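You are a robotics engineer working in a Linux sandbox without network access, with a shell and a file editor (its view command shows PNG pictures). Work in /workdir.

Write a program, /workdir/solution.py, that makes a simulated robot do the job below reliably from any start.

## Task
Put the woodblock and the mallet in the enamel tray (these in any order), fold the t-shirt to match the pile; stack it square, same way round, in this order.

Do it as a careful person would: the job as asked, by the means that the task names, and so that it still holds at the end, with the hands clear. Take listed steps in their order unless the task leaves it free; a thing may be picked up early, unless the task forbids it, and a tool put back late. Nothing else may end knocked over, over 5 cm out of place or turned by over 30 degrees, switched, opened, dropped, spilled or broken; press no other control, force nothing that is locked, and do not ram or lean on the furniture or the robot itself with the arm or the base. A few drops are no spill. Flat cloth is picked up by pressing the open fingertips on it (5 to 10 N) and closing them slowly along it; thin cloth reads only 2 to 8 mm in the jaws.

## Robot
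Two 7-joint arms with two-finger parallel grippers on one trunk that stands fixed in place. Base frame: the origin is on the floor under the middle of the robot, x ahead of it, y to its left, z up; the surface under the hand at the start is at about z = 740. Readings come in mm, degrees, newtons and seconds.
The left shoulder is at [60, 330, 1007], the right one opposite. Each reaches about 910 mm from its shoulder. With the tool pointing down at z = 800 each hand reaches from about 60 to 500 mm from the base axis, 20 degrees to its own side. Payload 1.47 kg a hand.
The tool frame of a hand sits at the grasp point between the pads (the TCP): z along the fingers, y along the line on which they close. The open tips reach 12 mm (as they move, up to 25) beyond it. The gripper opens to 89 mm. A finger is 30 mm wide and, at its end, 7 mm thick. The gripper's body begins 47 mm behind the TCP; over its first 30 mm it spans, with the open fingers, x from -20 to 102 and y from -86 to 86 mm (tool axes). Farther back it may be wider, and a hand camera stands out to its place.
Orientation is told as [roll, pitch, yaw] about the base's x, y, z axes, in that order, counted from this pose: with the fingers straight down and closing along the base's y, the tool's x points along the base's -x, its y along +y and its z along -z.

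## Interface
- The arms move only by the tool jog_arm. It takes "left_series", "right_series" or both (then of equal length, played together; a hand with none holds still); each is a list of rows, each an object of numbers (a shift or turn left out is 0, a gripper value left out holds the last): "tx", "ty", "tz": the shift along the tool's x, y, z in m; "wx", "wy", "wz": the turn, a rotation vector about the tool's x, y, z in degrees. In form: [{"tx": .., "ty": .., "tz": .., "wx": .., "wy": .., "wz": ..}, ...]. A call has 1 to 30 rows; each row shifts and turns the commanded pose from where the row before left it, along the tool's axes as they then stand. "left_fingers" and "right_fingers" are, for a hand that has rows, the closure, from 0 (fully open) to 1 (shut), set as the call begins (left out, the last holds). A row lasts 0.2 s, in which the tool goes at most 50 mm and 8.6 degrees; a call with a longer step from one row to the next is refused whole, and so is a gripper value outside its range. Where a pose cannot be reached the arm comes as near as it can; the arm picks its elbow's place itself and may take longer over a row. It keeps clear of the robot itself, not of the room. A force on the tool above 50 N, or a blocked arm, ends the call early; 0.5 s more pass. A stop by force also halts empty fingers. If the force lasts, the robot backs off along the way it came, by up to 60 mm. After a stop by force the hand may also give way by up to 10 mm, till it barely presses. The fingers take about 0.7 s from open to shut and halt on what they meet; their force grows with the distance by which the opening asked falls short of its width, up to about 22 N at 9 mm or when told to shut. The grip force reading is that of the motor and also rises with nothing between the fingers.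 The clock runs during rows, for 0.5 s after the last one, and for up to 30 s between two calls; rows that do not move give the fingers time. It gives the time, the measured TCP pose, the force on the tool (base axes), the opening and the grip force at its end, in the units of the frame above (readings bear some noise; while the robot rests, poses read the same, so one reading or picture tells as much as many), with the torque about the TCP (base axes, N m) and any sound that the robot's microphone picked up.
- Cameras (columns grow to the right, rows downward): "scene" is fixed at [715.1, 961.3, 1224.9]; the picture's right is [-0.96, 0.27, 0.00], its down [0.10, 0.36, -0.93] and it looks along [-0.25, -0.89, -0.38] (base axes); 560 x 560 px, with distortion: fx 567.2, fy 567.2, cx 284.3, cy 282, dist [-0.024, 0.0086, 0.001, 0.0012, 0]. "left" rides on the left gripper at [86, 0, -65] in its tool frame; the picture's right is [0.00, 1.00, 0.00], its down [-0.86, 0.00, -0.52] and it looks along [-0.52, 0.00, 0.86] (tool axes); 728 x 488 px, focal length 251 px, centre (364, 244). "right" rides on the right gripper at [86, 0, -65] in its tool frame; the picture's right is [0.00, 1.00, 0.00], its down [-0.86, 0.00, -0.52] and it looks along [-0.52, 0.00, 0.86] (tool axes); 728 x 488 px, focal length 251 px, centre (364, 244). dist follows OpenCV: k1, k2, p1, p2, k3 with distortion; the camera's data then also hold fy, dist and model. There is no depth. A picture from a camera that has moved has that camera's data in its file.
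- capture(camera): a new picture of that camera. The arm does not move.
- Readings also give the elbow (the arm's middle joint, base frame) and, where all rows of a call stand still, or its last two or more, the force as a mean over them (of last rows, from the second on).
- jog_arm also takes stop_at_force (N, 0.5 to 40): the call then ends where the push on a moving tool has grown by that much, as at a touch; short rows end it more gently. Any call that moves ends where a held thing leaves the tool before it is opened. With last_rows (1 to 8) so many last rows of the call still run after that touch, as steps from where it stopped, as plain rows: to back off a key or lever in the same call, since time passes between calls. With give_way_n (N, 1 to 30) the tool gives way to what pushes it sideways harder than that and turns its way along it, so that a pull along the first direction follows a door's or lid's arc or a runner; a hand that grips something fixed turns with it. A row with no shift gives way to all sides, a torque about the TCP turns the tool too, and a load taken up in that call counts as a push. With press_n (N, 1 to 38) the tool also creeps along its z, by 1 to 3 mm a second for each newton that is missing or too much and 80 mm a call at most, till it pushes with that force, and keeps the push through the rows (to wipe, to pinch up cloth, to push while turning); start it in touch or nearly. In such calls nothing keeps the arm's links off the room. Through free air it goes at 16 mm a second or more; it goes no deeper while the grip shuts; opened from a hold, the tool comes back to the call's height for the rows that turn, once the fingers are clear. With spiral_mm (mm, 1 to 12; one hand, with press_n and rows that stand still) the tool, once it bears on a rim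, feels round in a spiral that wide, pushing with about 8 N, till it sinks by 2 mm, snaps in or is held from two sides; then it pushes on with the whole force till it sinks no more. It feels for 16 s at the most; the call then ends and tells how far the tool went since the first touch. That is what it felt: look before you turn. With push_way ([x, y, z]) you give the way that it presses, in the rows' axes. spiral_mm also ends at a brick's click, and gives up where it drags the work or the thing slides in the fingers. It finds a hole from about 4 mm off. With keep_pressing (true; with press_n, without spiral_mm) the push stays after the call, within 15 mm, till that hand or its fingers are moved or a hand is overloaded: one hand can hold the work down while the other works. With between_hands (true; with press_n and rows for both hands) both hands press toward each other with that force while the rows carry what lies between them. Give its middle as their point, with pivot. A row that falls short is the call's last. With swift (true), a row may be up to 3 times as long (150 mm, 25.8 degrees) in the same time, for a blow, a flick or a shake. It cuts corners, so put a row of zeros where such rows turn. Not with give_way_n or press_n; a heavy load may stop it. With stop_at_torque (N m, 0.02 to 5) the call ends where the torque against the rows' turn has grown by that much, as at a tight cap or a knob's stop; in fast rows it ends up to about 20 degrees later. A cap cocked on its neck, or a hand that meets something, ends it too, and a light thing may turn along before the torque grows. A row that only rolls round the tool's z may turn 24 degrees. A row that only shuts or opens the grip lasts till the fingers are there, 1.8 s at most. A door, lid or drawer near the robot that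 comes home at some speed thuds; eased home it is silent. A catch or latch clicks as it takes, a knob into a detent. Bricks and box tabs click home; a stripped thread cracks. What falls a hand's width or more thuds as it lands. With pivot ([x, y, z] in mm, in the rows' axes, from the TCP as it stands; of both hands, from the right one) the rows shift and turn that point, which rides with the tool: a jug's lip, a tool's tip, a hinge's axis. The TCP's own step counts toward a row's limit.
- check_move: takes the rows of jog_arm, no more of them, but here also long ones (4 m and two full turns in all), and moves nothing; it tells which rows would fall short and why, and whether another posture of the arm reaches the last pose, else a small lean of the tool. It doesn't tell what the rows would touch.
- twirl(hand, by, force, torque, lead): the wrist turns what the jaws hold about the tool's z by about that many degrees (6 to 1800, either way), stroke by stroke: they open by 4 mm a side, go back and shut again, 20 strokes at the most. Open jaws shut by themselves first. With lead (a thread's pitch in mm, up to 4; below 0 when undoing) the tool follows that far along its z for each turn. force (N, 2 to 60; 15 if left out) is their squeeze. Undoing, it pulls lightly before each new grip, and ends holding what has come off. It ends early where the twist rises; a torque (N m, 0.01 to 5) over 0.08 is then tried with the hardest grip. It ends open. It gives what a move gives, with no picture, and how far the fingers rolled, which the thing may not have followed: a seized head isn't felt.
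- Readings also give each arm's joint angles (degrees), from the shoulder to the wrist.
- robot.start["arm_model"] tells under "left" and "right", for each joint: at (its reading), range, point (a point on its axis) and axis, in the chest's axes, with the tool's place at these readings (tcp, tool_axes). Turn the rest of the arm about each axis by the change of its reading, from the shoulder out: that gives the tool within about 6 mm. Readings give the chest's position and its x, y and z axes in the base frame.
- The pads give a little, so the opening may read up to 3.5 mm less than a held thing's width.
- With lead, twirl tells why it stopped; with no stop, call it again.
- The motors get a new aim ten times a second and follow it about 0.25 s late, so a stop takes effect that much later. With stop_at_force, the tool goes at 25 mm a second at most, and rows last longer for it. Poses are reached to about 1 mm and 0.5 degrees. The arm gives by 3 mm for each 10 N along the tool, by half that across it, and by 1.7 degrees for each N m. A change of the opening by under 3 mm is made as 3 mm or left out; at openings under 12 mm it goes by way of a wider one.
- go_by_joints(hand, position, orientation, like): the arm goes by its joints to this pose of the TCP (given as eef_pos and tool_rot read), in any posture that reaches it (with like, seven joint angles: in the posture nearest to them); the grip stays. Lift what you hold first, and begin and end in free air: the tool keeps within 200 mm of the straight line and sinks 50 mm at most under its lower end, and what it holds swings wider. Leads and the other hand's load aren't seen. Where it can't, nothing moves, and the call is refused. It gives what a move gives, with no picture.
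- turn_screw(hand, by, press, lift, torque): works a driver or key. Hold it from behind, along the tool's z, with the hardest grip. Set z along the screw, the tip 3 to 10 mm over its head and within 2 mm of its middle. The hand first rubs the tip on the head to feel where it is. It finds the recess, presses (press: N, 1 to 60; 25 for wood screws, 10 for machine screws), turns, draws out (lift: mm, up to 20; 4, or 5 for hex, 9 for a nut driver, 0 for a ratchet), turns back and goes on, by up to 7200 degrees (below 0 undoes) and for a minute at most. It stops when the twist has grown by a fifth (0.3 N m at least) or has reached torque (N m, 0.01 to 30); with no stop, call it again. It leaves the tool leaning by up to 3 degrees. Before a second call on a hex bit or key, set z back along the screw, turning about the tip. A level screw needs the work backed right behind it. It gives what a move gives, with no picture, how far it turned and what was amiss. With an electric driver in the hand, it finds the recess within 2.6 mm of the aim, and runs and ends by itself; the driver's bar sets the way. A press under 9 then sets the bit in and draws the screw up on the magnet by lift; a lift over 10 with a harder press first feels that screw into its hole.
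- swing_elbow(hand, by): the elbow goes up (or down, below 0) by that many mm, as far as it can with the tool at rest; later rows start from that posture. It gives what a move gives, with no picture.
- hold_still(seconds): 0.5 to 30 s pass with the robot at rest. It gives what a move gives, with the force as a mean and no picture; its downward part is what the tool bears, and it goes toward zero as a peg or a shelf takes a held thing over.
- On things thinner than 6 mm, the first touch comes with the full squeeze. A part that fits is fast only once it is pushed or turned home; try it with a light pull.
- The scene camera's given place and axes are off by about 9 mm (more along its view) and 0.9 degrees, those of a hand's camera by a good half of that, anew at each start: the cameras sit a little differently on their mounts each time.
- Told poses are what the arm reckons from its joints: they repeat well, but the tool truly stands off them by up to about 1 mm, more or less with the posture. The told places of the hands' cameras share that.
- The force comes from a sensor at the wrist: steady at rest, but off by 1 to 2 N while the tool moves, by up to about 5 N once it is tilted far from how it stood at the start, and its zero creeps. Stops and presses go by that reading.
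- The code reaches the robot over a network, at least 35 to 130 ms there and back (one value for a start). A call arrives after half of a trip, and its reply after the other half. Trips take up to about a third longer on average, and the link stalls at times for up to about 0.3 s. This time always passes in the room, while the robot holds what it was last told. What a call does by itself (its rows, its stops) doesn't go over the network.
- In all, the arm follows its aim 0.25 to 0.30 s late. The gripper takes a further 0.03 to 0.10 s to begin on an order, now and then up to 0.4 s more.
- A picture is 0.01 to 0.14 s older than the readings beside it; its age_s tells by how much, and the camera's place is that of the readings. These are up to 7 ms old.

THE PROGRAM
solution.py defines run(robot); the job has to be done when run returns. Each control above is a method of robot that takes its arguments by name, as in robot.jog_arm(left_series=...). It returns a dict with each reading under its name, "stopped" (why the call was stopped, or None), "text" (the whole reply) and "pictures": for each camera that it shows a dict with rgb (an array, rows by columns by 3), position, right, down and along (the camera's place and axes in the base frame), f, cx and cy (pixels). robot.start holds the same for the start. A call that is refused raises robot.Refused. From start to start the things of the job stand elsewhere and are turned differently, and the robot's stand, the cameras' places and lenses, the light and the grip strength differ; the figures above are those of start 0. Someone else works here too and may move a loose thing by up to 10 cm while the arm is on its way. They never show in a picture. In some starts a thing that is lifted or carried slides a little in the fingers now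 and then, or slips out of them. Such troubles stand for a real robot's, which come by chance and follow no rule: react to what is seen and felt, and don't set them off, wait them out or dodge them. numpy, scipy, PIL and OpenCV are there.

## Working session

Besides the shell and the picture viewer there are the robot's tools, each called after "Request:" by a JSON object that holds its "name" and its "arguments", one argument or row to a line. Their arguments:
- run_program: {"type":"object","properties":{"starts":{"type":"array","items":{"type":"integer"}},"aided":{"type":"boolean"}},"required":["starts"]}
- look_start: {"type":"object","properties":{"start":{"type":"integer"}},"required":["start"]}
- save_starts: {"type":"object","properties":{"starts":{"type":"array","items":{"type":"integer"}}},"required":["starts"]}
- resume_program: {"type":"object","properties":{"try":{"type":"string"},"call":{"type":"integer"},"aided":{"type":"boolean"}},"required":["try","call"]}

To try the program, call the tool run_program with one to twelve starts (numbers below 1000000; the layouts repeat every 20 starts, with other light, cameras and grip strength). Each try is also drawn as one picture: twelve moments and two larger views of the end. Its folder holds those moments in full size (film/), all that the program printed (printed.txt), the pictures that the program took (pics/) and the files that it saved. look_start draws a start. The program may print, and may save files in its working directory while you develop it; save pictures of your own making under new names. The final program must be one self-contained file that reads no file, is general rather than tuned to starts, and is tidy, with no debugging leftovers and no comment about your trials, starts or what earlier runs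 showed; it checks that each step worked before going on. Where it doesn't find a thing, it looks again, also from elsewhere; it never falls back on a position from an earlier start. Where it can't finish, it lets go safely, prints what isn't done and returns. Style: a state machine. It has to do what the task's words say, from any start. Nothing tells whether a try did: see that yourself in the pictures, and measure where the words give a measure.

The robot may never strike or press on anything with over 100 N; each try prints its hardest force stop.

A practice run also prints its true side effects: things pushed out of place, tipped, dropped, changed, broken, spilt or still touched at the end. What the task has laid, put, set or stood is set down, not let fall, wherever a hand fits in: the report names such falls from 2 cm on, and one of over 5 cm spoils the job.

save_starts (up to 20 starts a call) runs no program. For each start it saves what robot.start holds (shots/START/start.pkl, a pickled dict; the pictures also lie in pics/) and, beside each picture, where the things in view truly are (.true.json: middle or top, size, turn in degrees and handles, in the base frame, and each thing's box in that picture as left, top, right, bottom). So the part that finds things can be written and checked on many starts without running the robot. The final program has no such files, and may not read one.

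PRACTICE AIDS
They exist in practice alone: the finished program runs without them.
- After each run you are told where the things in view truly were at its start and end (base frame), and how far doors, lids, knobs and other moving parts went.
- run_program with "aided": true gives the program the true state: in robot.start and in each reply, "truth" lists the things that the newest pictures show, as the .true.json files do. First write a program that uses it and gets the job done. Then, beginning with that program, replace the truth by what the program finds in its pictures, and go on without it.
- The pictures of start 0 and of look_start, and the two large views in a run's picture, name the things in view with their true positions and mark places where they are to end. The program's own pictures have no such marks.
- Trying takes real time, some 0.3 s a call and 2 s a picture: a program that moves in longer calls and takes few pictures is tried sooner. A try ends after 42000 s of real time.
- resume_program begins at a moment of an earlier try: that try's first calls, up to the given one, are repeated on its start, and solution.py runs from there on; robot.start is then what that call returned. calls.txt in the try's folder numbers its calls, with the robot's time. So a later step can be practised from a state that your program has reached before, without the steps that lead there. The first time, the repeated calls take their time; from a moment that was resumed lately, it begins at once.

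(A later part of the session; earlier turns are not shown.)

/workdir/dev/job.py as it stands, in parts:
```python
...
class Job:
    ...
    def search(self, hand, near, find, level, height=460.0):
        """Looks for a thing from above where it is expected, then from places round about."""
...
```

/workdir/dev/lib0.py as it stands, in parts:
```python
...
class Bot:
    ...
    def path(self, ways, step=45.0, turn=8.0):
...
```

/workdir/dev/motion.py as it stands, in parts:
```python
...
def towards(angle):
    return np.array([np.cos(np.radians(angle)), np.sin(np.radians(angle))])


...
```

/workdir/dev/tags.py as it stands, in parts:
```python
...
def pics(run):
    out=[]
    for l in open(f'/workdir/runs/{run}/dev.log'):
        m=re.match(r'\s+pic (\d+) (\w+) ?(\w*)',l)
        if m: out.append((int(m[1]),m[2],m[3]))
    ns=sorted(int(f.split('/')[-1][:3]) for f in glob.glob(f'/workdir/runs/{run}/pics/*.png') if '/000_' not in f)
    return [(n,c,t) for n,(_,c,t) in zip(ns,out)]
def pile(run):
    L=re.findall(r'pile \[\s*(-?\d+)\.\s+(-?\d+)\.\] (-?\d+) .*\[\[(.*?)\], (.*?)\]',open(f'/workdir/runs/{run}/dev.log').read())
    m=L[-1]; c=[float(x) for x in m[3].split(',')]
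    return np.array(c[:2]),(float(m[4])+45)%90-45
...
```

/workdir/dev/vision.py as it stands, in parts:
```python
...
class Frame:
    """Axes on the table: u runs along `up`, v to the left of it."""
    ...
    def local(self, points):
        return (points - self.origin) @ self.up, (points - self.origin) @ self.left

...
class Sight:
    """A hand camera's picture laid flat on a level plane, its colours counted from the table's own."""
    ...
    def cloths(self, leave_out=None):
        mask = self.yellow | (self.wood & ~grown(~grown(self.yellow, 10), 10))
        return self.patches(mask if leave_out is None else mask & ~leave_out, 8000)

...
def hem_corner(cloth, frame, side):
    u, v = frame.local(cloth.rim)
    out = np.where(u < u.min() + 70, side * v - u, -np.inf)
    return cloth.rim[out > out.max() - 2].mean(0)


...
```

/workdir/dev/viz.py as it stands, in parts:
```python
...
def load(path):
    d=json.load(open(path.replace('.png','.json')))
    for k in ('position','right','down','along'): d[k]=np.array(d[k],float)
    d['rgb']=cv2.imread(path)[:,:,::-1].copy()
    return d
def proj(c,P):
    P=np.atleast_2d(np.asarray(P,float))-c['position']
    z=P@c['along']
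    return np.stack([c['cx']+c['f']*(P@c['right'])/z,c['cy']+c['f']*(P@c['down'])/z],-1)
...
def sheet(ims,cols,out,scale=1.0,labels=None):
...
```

View /tmp/a.png

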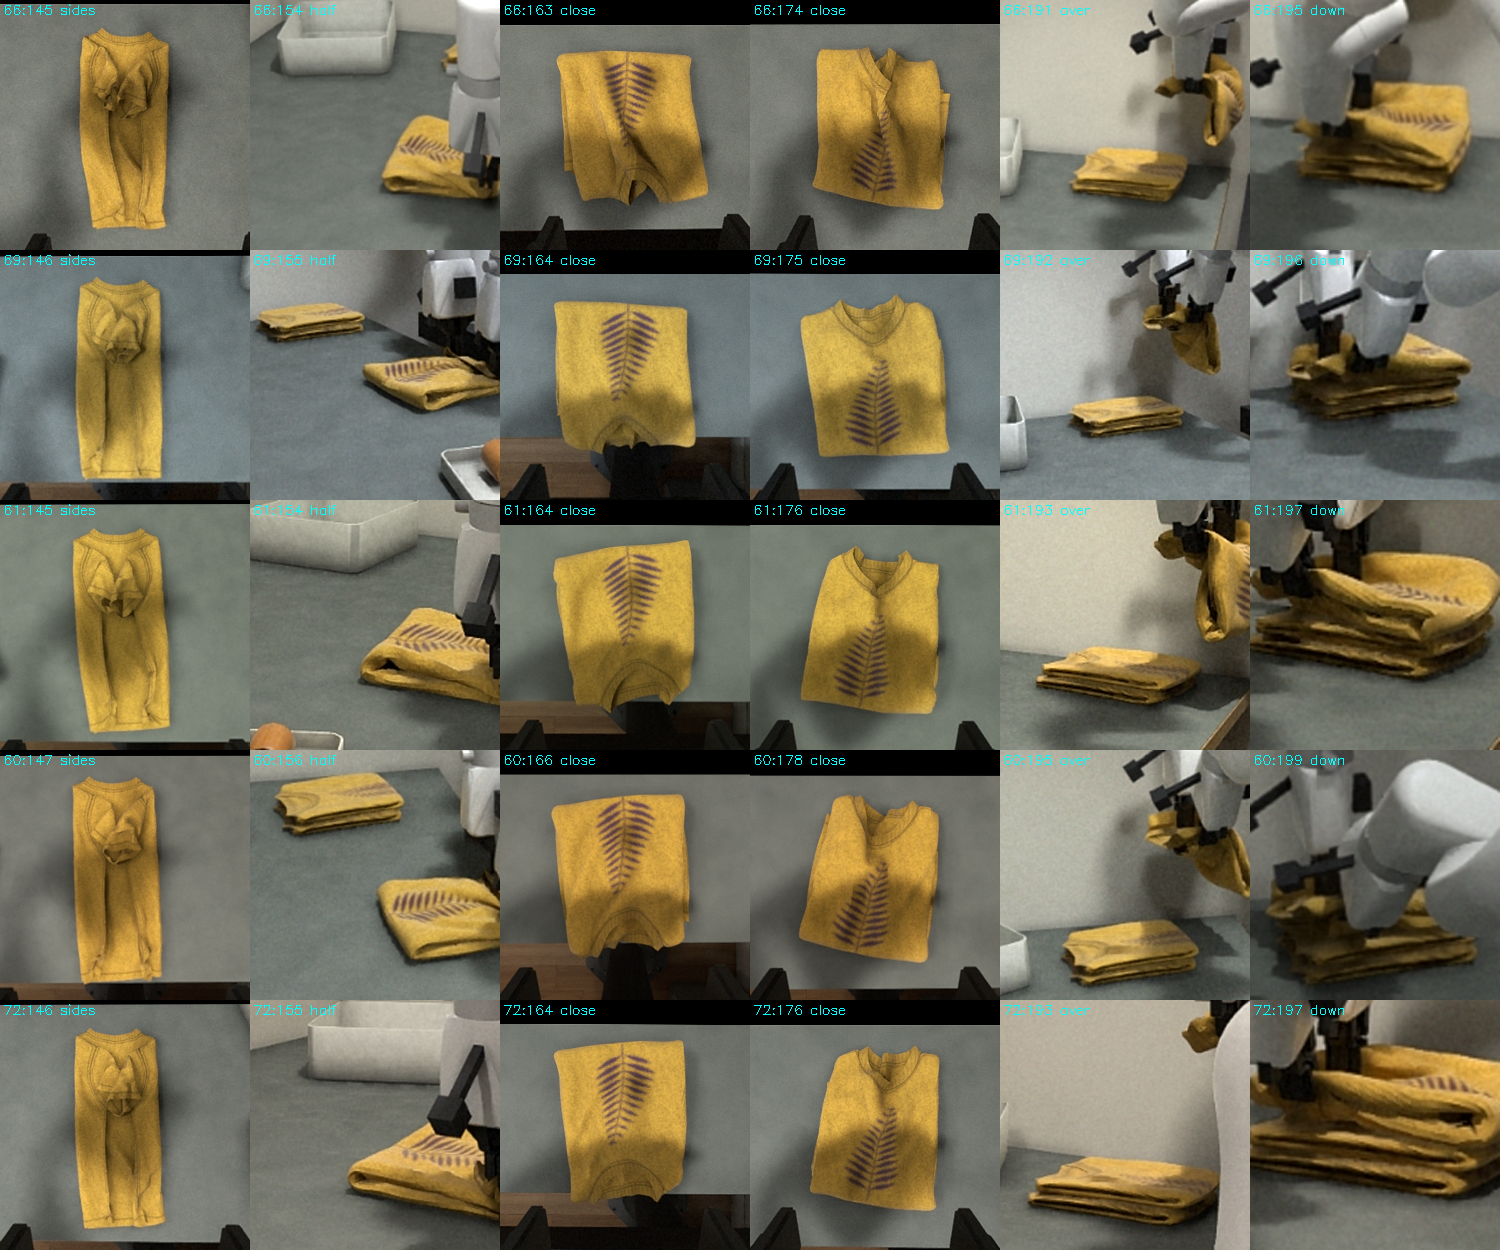

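```bash
cd /workdir; cat > dev/res.py <<'EOF'
"""res.py ROUND: pinch widths and final outline against the true pile (aided) or the estimated one"""
import sys,re,glob; sys.path.insert(0,'/workdir/dev')
from viz import *
from tags import pics,pile
exec(open('/workdir/dev/motion.py').read()); exec(open('/workdir/dev/vision.py').read())
for run in sorted(glob.glob(f'/workdir/runs/{sys.argv[1]}_start*'),key=lambda r:int(r.split('start')[1])):
    r=run.split('/')[-1]; L=open(run+'/dev.log').read(); st=''; W={}
    for l in L.split('\n'):
        if l.startswith('== '): st=l[3:]
        if re.match(r'\[.*\] pinch',l):
            w=[float(x) for x in re.findall(r' w([\d.]+)',l)]; W.setdefault(st,[]).append('/'.join(f'{x:.1f}' for x in w if x<20))
    e=eval(re.search(r'error (\{.*\})',L)[1])['right']
    try: n=[p for p in pics(r) if p[1]=='right' and p[2]=='end'][-1][0]
    except IndexError: print(r,'no end',W); continue
    S=Sight(load(f'{run}/pics/{n:03d}_right.png'),np.array(e),800); c,a=pile(r); F=Frame(c,towards(a))
    C=min(S.cloths(),key=lambda k:np.linalg.norm(k.frame.origin-c)); u,v=F.local(C.points)
    E=[(v[abs(u-k)<4].max(),v[abs(u-k)<4].min()) for k in (-90,-30,30,70)]
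    U=[(u[abs(v-k)<4].min(),u[abs(v-k)<4].max()) for k in (75,-75)]
    m=re.findall(r'pile \[\s*(-?\d+)\.\s+(-?\d+)\.\] (-?\d+)',L)[-1]; pu,pv=F.local(np.array([float(m[0]),float(m[1])]))
    top=re.findall(r'truth end .* top (\d+)',L)
    print(r.split('start')[1],'half',*W.get('fold_half',[]),'T',*W.get('stack',[]),f'| u {u.min():.0f} {u.max():.0f} L',*[f'{x[0]:.0f}' for x in E],'R',*[f'{x[1]:.0f}' for x in E],'fold',*[f'{x[0]:.0f}' for x in U],'sh',*[f'{x[1]:.0f}' for x in U],f'| est {pu:.0f},{pv:.0f},{float(m[2])-a:.0f} yaw {a:.0f} top',*top[:1])
EOF
python3 dev/res.py 010; python3 dev/tags.py 010 77 inspect:-1,sides:0,sides:1,sides:3,sides:4 size=480 span=500 cols=3
```

```text
60 half 4.0/1.9 T 9.6/8.3 | u -115 120 L 90 88 93 97 R -112 -104 -96 -89 fold -108 -109 sh 103 110 | est -1,-1,0 yaw 9 top 825
61 half 4.4/2.3 T 8.5/7.6 | u -112 114 L 92 91 93 90 R -100 -99 -91 -80 fold -107 -103 sh 93 103 | est 0,-2,1 yaw -7 top 824
63 half 6.0/0.0 6.4/2.8 T 8.4/9.6 | u -112 112 L 95 95 95 96 R -105 -98 -88 -84 fold -108 -106 sh 91 100 | est -2,1,0 yaw 10 top 830
64 half 5.5/5.1 T 8.0/8.7 | u -121 118 L 87 89 95 92 R -108 -99 -93 -81 fold -118 -112 sh 96 104 | est -2,-0,0 yaw -4 top 825
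65 half 3.2/4.4 T 7.2/7.2 | u -116 120 L 99 96 95 93 R -98 -97 -88 -82 fold -110 -114 sh 102 108 | est 1,2,-1 yaw 3 top 823
66 half 5.7/2.1 T 9.1/10.9 | u -116 113 L 95 105 114 116 R -105 -104 -105 -98 fold -109 -111 sh 103 105 | est -1,-1,1 yaw -1 top 820
67 half 7.2/4.0 T 8.8/8.4 | u -122 121 L 89 94 96 90 R -109 -103 -94 -88 fold -121 -113 sh 103 113 | est -1,1,-1 yaw 1 top 825
68 half 4.0/6.8 T 5.5/7.5 8.0/8.0 | u -116 114 L 93 94 96 96 R -96 -93 -82 -79 fold -112 -112 sh 93 100 | est 0,1,-1 yaw 6 top 825
69 half 4.8/1.9 T 7.7/8.3 | u -113 110 L 97 102 107 106 R -95 -90 -88 -84 fold -113 -109 sh 97 87 | est -2,3,-1 yaw 1 top 826
72 half 2.8/2.8 T 6.4/10.0 | u -120 117 L 84 85 86 84 R -111 -100 -93 -83 fold -116 -109 sh 95 110 | est 0,0,0 yaw 5 top 824
75 half 3.6/4.8 T 7.2/8.1 | u -123 123 L 79 85 86 88 R -117 -108 -101 -87 fold -121 -115 sh 99 120 | est -0,-1,0 yaw 23 top 828
77 half 6.5/3.1 T 8.3/6.8 | u -111 116 L 90 91 91 86 R -103 -100 -113 -96 fold -108 -104 sh 100 107 | est 0,-3,0 yaw 16 top 819
```

View /tmp/seq.png

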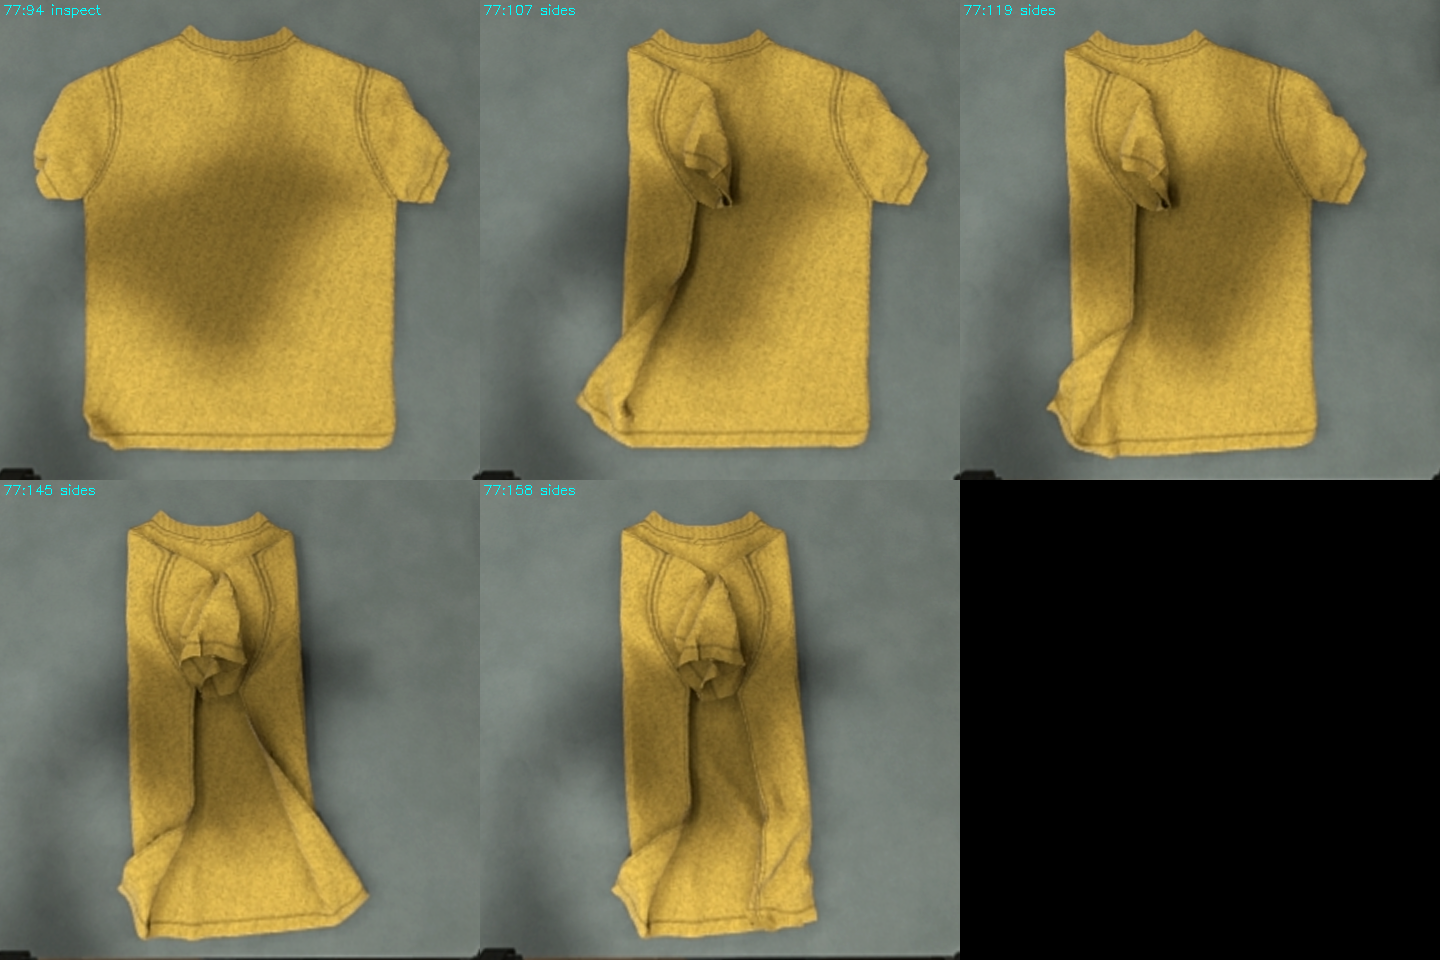

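```bash
cd /workdir; python3 - <<'EOF'
import sys; sys.path.insert(0,'dev')
from tags import *
T=[];L=[]
for s in (60,63,72,75,65,68):
    r=f'010_start{s}'; n,c,_=[p for p in pics(r) if p[2]=='aside'][-1]; d=load(f'runs/{r}/pics/{n:03d}_{c}.png')
    u,v=proj(d,[*pile(r)[0],800])[0].astype(int); u=min(u,728-130); v=max(v,150)
    im=d['rgb'][v-150:v+150,u-130:u+130]; im=np.clip(im*(215/np.percentile(im,99)),0,255).astype(np.uint8)
    T.append(cv2.resize(np.rot90(im,1).copy(),None,fx=1.6,fy=1.6,interpolation=cv2.INTER_CUBIC)); L.append(s)
sheet(T,3,'/tmp/seq.png',labels=L)
EOF
for s in 60 61 63 64 65 66 67 68 69 72 75 77; do echo "$s $(awk '/^== fold_half/{p=1} /^== check/{p=0} p' runs/010_start$s/dev.log | grep -E '\] (down|pinch)' | sed -E 's/ e\[[-0-9,]*\]//g; s/^\[[^]]*\] //; s/[lr]:\[[-0-9]+,[-0-9]+,([0-9]+),[-0-9]+,[-0-9]+,([-0-9]+)\] F\[[-0-9]+,[-0-9]+,([-0-9]+)\]/z\1 ln\2 F\3/g; s/ +/ /g' | tr '\n' ';')"; done
```

```text
60 down z744 ln-8 F6 w44.5 z747 ln9 F6 w44.0;pinch z746 ln-8 F6 w4.0 z747 ln9 F5 w1.9;
61 down z744 ln-8 F6 w44.9 z748 ln20 F6 w44.4;pinch z745 ln-8 F6 w4.4 z749 ln20 F5 w2.3;
63 down z745 ln-8 F7 w44.8 z748 ln23 F6 w44.0;pinch z746 ln-8 F6 w6.0 z748 ln23 F4 w0.0;down z744 ln-8 F5 w43.6 z749 ln27 F4 w44.0;pinch z745 ln-8 F6 w6.4 z750 ln27 F4 w2.8;
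64 down z743 ln-8 F8 w42.8 z743 ln8 F6 w44.8;pinch z745 ln-8 F8 w5.5 z744 ln8 F8 w5.1;
65 down z743 ln-8 F7 w44.4 z743 ln8 F7 w44.0;pinch z745 ln-8 F7 w3.2 z745 ln8 F6 w4.4;
66 down z744 ln-8 F5 w44.5 z745 ln12 F5 w43.7;pinch z745 ln-8 F5 w5.7 z745 ln12 F6 w2.1;
67 down z743 ln-8 F3 w44.0 z747 ln19 F4 w43.6;pinch z744 ln-8 F5 w7.2 z747 ln19 F5 w4.0;
68 down z744 ln-8 F7 w44.8 z743 ln8 F5 w44.5;pinch z745 ln-8 F7 w4.0 z744 ln8 F6 w6.8;
69 down z744 ln-8 F6 w44.5 z749 ln28 F5 w43.5;pinch z745 ln-8 F6 w4.8 z750 ln28 F5 w1.9;
72 down z744 ln-8 F6 w44.0 z750 ln31 F6 w44.4;pinch z745 ln-8 F7 w2.8 z751 ln31 F6 w2.8;
75 down z743 ln-8 F6 w44.4 z743 ln8 F6 w44.4;pinch z745 ln-8 F8 w3.6 z745 ln8 F5 w4.8;
77 down z744 ln-8 F5 w43.7 z748 ln22 F6 w44.7;pinch z745 ln-8 F6 w6.5 z749 ln22 F6 w3.1;
```

View /tmp/seq.png

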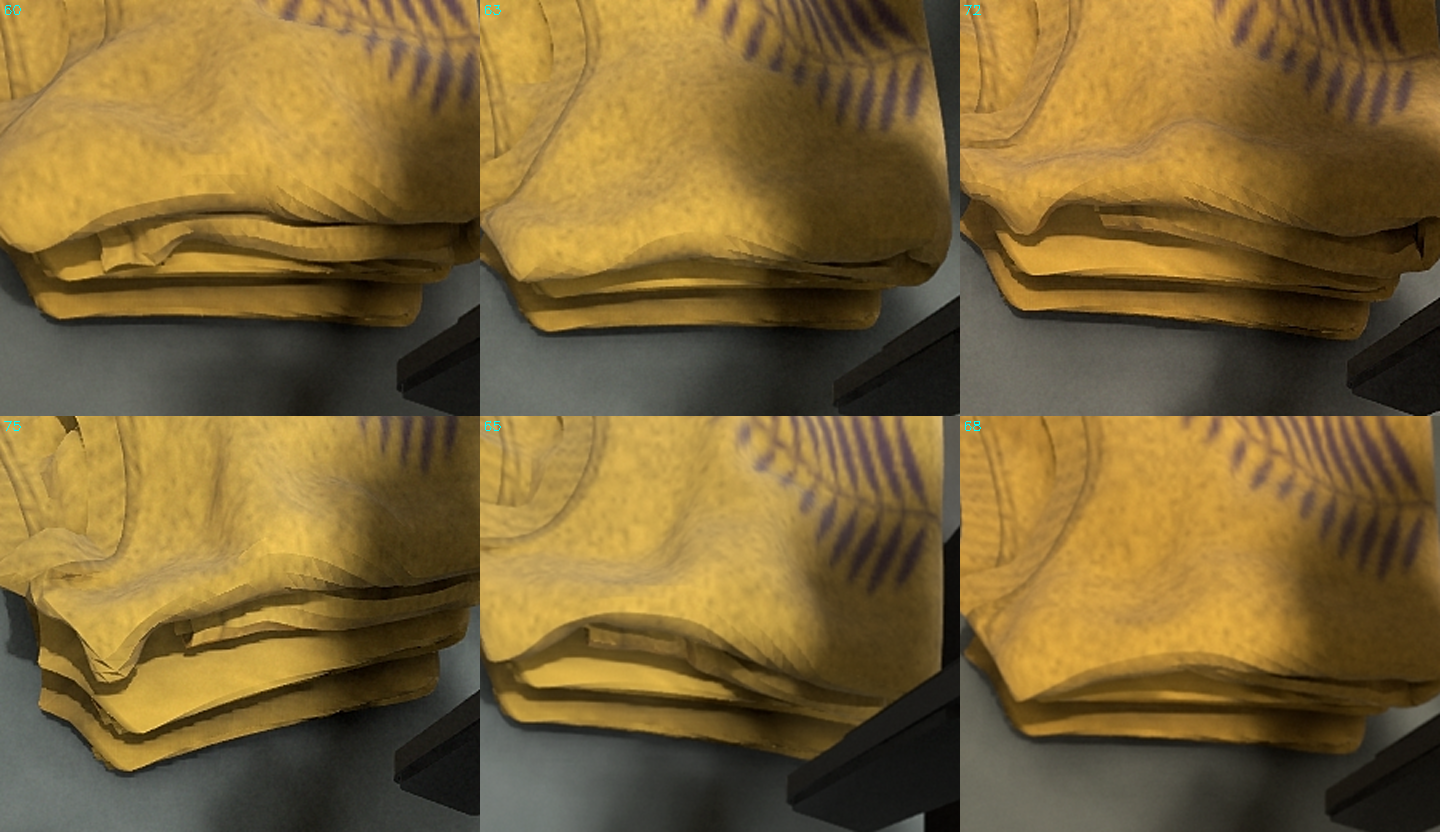

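```bash
cd /workdir; cat > dev/corn.py <<'EOF'
"""corner folds: detected vs true corner, and the outcome"""
import sys,re,glob; sys.path.insert(0,'/workdir/dev')
from viz import *
from tags import pics
exec(open('/workdir/dev/motion.py').read()); exec(open('/workdir/dev/vision.py').read())
for run in sorted(glob.glob(f'/workdir/runs/{sys.argv[1]}_start*')):
    r=run.split('/')[-1]; L=open(run+'/dev.log').read().split('\n'); P=iter(pics(r)); e=eval(re.search(r'error (\{.*\})','\n'.join(L))[1])['left']
    pend=None; st=''
    for l in L:
        if l.startswith('== '): st=l[3:]
        if re.match(r'\s+pic ',l):
            n,c,t=next(P)
            if c=='left': last=n
        if 'truth sides' in l: own=np.array(eval(re.search(r'own (\S+)',l)[1]))
        m=re.match(r'\s+frame \w+ \[\s*(\S+?)\.?\s+(\S+?)\.?\s*\] (\S+) L (\S+) edges (\S+)',l)
        if m:
            F=Frame((float(m[1]),float(m[2])),towards(float(m[3]))); E=np.array(eval(m[5])); fn=last
            if pend:
                txt,side=pend; k=0 if side>0 else 1; U,Vv=F.local(own[:2,:2]); j=np.argmax(side*Vv)
                print(txt,'-> edge',*np.abs(E[k][:3]),'other',*np.abs(E[1-k][:2]),f'true {U[j]:.0f},{side*Vv[j]:.0f}'); pend=None
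        if st=='fold_corner':
            m=re.match(r'\[.*\] (pinch|carry)',l)
            if m:
                h=[x for x in re.findall(r'[lr]:\[(-?\d+),(-?\d+),(\d+),[^w]*w([\d.]+)',l) if float(x[3])<20][0]; u,v=F.local(np.array(h[:2],float))
                if m[1]=='pinch':
                    side=np.sign(v); C=max(Sight(load(f'{run}/pics/{fn:03d}_left.png'),np.array(e),745).cloths(),key=lambda c:c.area)
                    U,Vv=F.local(own[:2,:2]); j=np.argmax(side*Vv); a=F.local(hem_corner(C,F,side)); ru,rv=F.local(C.rim); o=np.where(ru<100,side*rv-0.4*ru,-999); b=F.local(C.rim[o>o.max()-1.5].mean(0))
                    txt=f'{r[9:]} true {U[j]:3.0f},{side*Vv[j]:.0f},z{own[j,2]} old {a[0]:3.0f},{side*a[1]:.0f} new {b[0]:3.0f},{side*b[1]:.0f} pinch {u:3.0f},{side*v:.0f} w{h[3]}'
                else: pend=(txt+f' to {side*v:.0f}',side)
EOF
python3 dev/corn.py 010
```

```text
60 true  49,151,z742 old  20,130 new  38,143 pinch  41,121 w4.8 to 52 -> edge 86 89 89 other 158 156 true 30,59
60 true  30,130,z751 old  10,121 new  22,132 pinch  32,111 w2.9 to 60 -> edge 90 91 93 other 84 87 true 12,53
61 true  31,154,z742 old  24,142 new  32,150 pinch  46,134 w4.4 to 40 -> edge 88 90 96 other 161 159 true 16,42
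61 true  27,147,z750 old  10,133 new  24,144 pinch  32,124 w6.9 to 49 -> edge 94 96 98 other 82 87 true 12,51
63 true  45,149,z743 old  20,127 new  39,142 pinch  42,117 w4.4 to 56 -> edge 83 86 88 other 161 159 true 27,65
63 true  24,149,z744 old  16,139 new  24,146 pinch  38,129 w6.0 to 43 -> edge 90 92 95 other 86 91 true -2,42
63 true   4,47,z752 old  -2,99 new  -1,100 pinch  19,89 w2.8 to 82 -> edge 102 102 105 other 74 79 true 1,45
64 true  34,126,z747 old   2,114 new  13,125 pinch  19,105 w3.6 to 68 -> edge 79 83 90 other 155 157 true 25,74
64 true  11,92,z759 old   7,117 new  10,120 pinch  25,108 w4.4 to 65 -> edge 92 94 95 other 78 82 true 6,40
65 true  26,155,z746 old  25,147 new  26,147 pinch  43,136 w4.8 to 36 -> edge 85 88 94 other 159 160 true 2,24
65 true  35,146,z742 old  31,147 new  31,147 pinch  48,137 w2.8 to 36 -> edge 82 87 89 other 98 99 true 7,21
66 true  42,148,z744 old  27,145 new  36,150 pinch  50,135 w3.6 to 38 -> edge 79 82 87 other 155 156 true 16,31
66 true  24,154,z742 old  20,145 new  27,151 pinch  42,135 w3.9 to 37 -> edge 78 75 81 other 84 87 true 1,24
67 true  50,153,z742 old  24,131 new  40,144 pinch  47,122 w5.2 to 52 -> edge 84 87 88 other 156 155 true 29,67
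67 true  25,139,z750 old  16,131 new  24,138 pinch  38,122 w2.4 to 52 -> edge 94 93 94 other 86 91 true -1,44
68 true  27,150,z742 old  21,139 new  28,146 pinch  39,130 w2.8 to 44 -> edge 84 88 92 other 162 160 true 5,37
68 true  36,153,z744 old  36,146 new  38,148 pinch  55,136 w2.8 to 36 -> edge 67 75 81 other 99 101 true 4,10
69 true  37,151,z742 old  13,127 new  35,145 pinch  35,119 w4.8 to 54 -> edge 84 88 91 other 156 154 true 30,63
69 true  28,147,z744 old  23,136 new  29,142 pinch  45,127 w6.1 to 46 -> edge 87 89 90 other 89 93 true -2,40
72 true  33,154,z744 old  32,147 new  34,149 pinch  54,138 w2.8 to 34 -> edge 84 88 89 other 160 158 true 3,29
72 true  28,154,z744 old  17,141 new  26,148 pinch  39,132 w2.4 to 39 -> edge 96 92 92 other 82 86 true 3,44
75 true  27,151,z743 old  17,139 new  26,147 pinch  35,129 w3.3 to 44 -> edge 83 88 93 other 159 156 true 6,39
75 true  39,149,z746 old  11,125 new  36,144 pinch  29,116 w5.1 to 56 -> edge 78 85 88 other 86 89 true 24,66
77 true  42,148,z742 old  13,121 new  38,142 pinch  36,111 w6.8 to 62 -> edge 106 110 90 other 161 158 true 41,112
77 true  44,123,z742 old   7,106 new  44,127 pinch  29,97 w6.8 to 75 -> edge 97 105 95 other 142 129 true 42,102
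77 true  21,148,z747 old  13,138 new  21,145 pinch  35,128 w2.3 to 44 -> edge 97 93 95 other 97 105 true 3,37
```

```bash
cd /workdir
cat > /tmp/sh.py <<'EOF'
import sys,re,glob; sys.path.insert(0,'/workdir/dev')
from viz import *
from tags import pics
exec(open('/workdir/dev/motion.py').read()); exec(open('/workdir/dev/vision.py').read())
for run in sorted(glob.glob(f'/workdir/runs/010_start*')):
    r=run.split('/')[-1]; L=open(run+'/dev.log').read().split('\n'); P=iter(pics(r)); e=eval(re.search(r'error (\{.*\})','\n'.join(L))[1])['left']
    for l in L:
        if re.match(r'\s+pic ',l):
            n,c,t=next(P)
            if c=='left': last=n
        m=re.match(r'\s+frame \w+ \[\s*(\S+?)\.?\s+(\S+?)\.?\s*\] (\S+) L (\S+) edges (\S+)',l)
        if m: F=Frame((float(m[1]),float(m[2])),towards(float(m[3]))); E=m[5]
        m=re.match(r'\s+half top (\S+) edge (\S+) hem \S+ middle (\S+) half (\S+)',l)
        if m:
            top,edge,mid,half=map(float,m.groups()); C=max(Sight(load(f'{run}/pics/{last:03d}_left.png'),np.array(e),745).cloths(),key=lambda c:c.area); u,v=F.local(C.points)
            print(r[9:],edge,[[round(u[abs(v-mid-s*(half+k))<2].max()-edge) for k in (-8,4,12,18)] for s in (1,-1)],E)
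EOF
python3 /tmp/sh.py; grep -hE "\] press" runs/010_start6[0136]/dev.log | cut -c1-70; for s in 60 65 72; do awk '/^== stack/{p=1} p' runs/010_start$s/dev.log | grep -E '^\[' | sed -E 's/ e\[[-0-9,]*\]//g'; done
```

```text
60 417.0 [[12, 3, 1, -3], [6, -4, -8, -13]] [[84,87,89,90,90,91,89,90,88,86],[-90,-91,-93,-92,-92,-92,-91,-89,-90,-88]]
61 412.0 [[7, 1, 0, -2], [9, 0, -4, -9]] [[82,87,92,96,98,98,98,100,100,96],[-94,-96,-98,-98,-98,-96,-96,-94,-94,-90]]
63 412.0 [[14, 6, 3, 1], [3, -8, -10, -14]] [[86,91,93,95,98,96,94,95,95,92],[-90,-92,-95,-95,-97,-96,-96,-94,-93,-95]]
63 407.0 [[10, -2, -5, -7], [7, 0, -4, -6]] [[74,79,83,87,92,92,92,91,93,91],[-102,-102,-105,-105,-105,-102,-102,-102,-97,-95]]
64 415.0 [[9, 1, -3, -7], [7, -1, -5, -9]] [[92,94,95,97,94,92,89,89,90,85],[-78,-82,-89,-91,-92,-92,-91,-92,-94,-93]]
65 411.0 [[11, 3, -1, -5], [3, -3, -5, -7]] [[82,87,89,90,86,87,88,88,89,86],[-98,-99,-101,-100,-100,-99,-96,-98,-95,-96]]
66 409.0 [[11, 7, 5, 3], [1, -7, -11, -13]] [[84,87,92,100,101,102,101,100,99,94],[-78,-75,-81,-84,-87,-88,-91,-94,-95,-96]]
67 415.0 [[9, 6, 2, -2], [-1, -10, -12, -16]] [[86,91,92,91,89,88,85,84,81,76],[-94,-93,-94,-92,-89,-88,-87,-88,-87,-86]]
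68 408.0 [[10, 1, -1, -5], [3, -5, -7, -9]] [[67,75,81,84,86,86,87,89,91,88],[-99,-101,-101,-104,-104,-102,-101,-99,-97,-96]]
69 414.0 [[8, 2, -1, -3], [4, -6, -11, -15]] [[89,93,96,98,100,99,97,95,95,88],[-87,-89,-90,-90,-88,-89,-87,-87,-88,-86]]
72 411.0 [[14, 6, 2, -1], [5, -6, -8, -10]] [[82,86,89,91,93,91,90,90,86,84],[-96,-92,-92,-93,-93,-93,-95,-94,-92,-92]]
75 406.0 [[14, 3, -1, -3], [5, -3, -6, -10]] [[78,85,88,89,89,86,85,86,85,84],[-86,-89,-94,-97,-98,-96,-95,-96,-95,-92]]
77 415.0 [[14, 5, 1, -1], [9, -4, -8, -10]] [[97,105,93,93,93,93,91,92,90,88],[-97,-93,-95,-95,-93,-91,-91,-89,-89,-85]]
[ 3452|254.7] press     l:[404,5,736,68,0,0] F[-1,1,11] w89.6 e[227,12
[ 3176|246.7] press     l:[366,82,735,68,0,0] F[-2,0,10] w89.7 e[265,1
[ 3702|282.4] press     l:[385,92,734,67,0,0] F[-2,2,12] w89.6 e[263,1
[ 3378|256.6] press     l:[361,77,734,66,-1,0] F[-2,1,9] w89.7 e[262,1
[ 3820|279.2] down      l:[529,60,748,170,-3,-20] F[0,0,3] w61.6 r:[507,-61,749,-190,3,20] F[0,0,2] w61.6
[ 3856|280.1] down      l:[529,61,747,170,-3,-19] F[-2,1,4] w62.1 r:[507,-63,747,-190,4,19] F[-1,-2,5] w62.4
[ 3983|282.3] pinch     l:[529,54,746,170,-3,-21] F[-2,-4,12] w9.6 r:[510,-57,747,-190,4,20] F[0,4,12] w8.3
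[ 4072|284.2] carry     l:[455,67,969,170,-4,-20] F[-1,-4,0] w8.3 r:[436,-45,970,-190,4,20] F[1,3,0] w7.7
[ 4235|288.1] carry     l:[404,-400,961,189,6,-34] F[0,-5,0] w8.3 r:[423,-514,960,-171,2,-9] F[-1,4,0] w7.7
[ 4378|291.3] carry     l:[574,-374,813,189,16,-48] F[0,-6,-1] w8.0 r:[594,-486,799,-171,1,-9] F[-2,4,2] w7.7
[ 4507|294.9] release   l:[574,-364,884,189,16,-48] F[0,-1,0] w40.0 r:[595,-494,868,-171,2,-10] F[0,0,0] w39.7
[ 3189|304.1] down      l:[714,157,748,179,0,-20] F[1,0,2] w61.6 r:[711,30,749,-181,4,20] F[0,0,2] w62.0
[ 3213|304.9] down      l:[714,158,747,179,0,-20] F[0,1,5] w62.0 r:[711,29,748,-181,4,20] F[-1,-2,5] w62.4
[ 3314|306.8] pinch     l:[714,150,746,178,0,-21] F[0,-5,8] w7.2 r:[711,35,747,-181,4,21] F[0,3,9] w7.2
[ 3413|308.6] carry     l:[638,152,973,179,-1,-20] F[1,-3,0] w6.8 r:[635,36,973,-182,0,20] F[0,3,-1] w6.8
[ 3618|312.9] carry     l:[234,-301,966,182,1,-34] F[1,-5,0] w6.8 r:[238,-419,964,-178,0,-10] F[0,4,1] w6.8
[ 3781|316.0] carry     l:[409,-296,807,182,1,-34] F[0,-4,0] w6.4 r:[414,-412,797,-178,0,-10] F[0,4,2] w6.8
[ 3917|319.4] release   l:[410,-287,877,182,1,-34] F[0,0,0] w39.6 r:[416,-421,867,-178,0,-10] F[0,0,1] w39.6
[ 3584|270.4] down      l:[507,174,748,171,-3,-20] F[1,0,2] w61.6 r:[489,58,748,-189,3,20] F[1,-1,2] w62.0
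[ 3607|271.2] down      l:[507,175,747,171,-3,-20] F[0,2,5] w62.0 r:[488,57,747,-189,3,19] F[0,-2,5] w62.4
[ 3722|273.2] pinch     l:[508,172,745,171,-3,-20] F[0,-1,11] w6.4 r:[490,62,745,-189,4,20] F[1,2,9] w10.0
[ 3879|276.1] carry     l:[429,183,984,171,-3,-20] F[0,-1,1] w5.6 r:[412,74,983,-189,3,20] F[0,0,0] w9.2
[ 4065|280.4] carry     l:[292,-214,973,185,3,-34] F[1,0,1] w5.6 r:[302,-324,974,-174,1,-10] F[0,1,0] w8.4
[ 4241|284.3] carry     l:[477,-197,806,185,3,-34] F[0,0,1] w5.6 r:[487,-306,798,-175,1,-10] F[0,1,1] w8.4
[ 4312|286.6] release   l:[477,-188,878,185,3,-34] F[1,0,1] w39.6 r:[487,-315,868,-175,1,-10] F[0,0,0] w39.6
```

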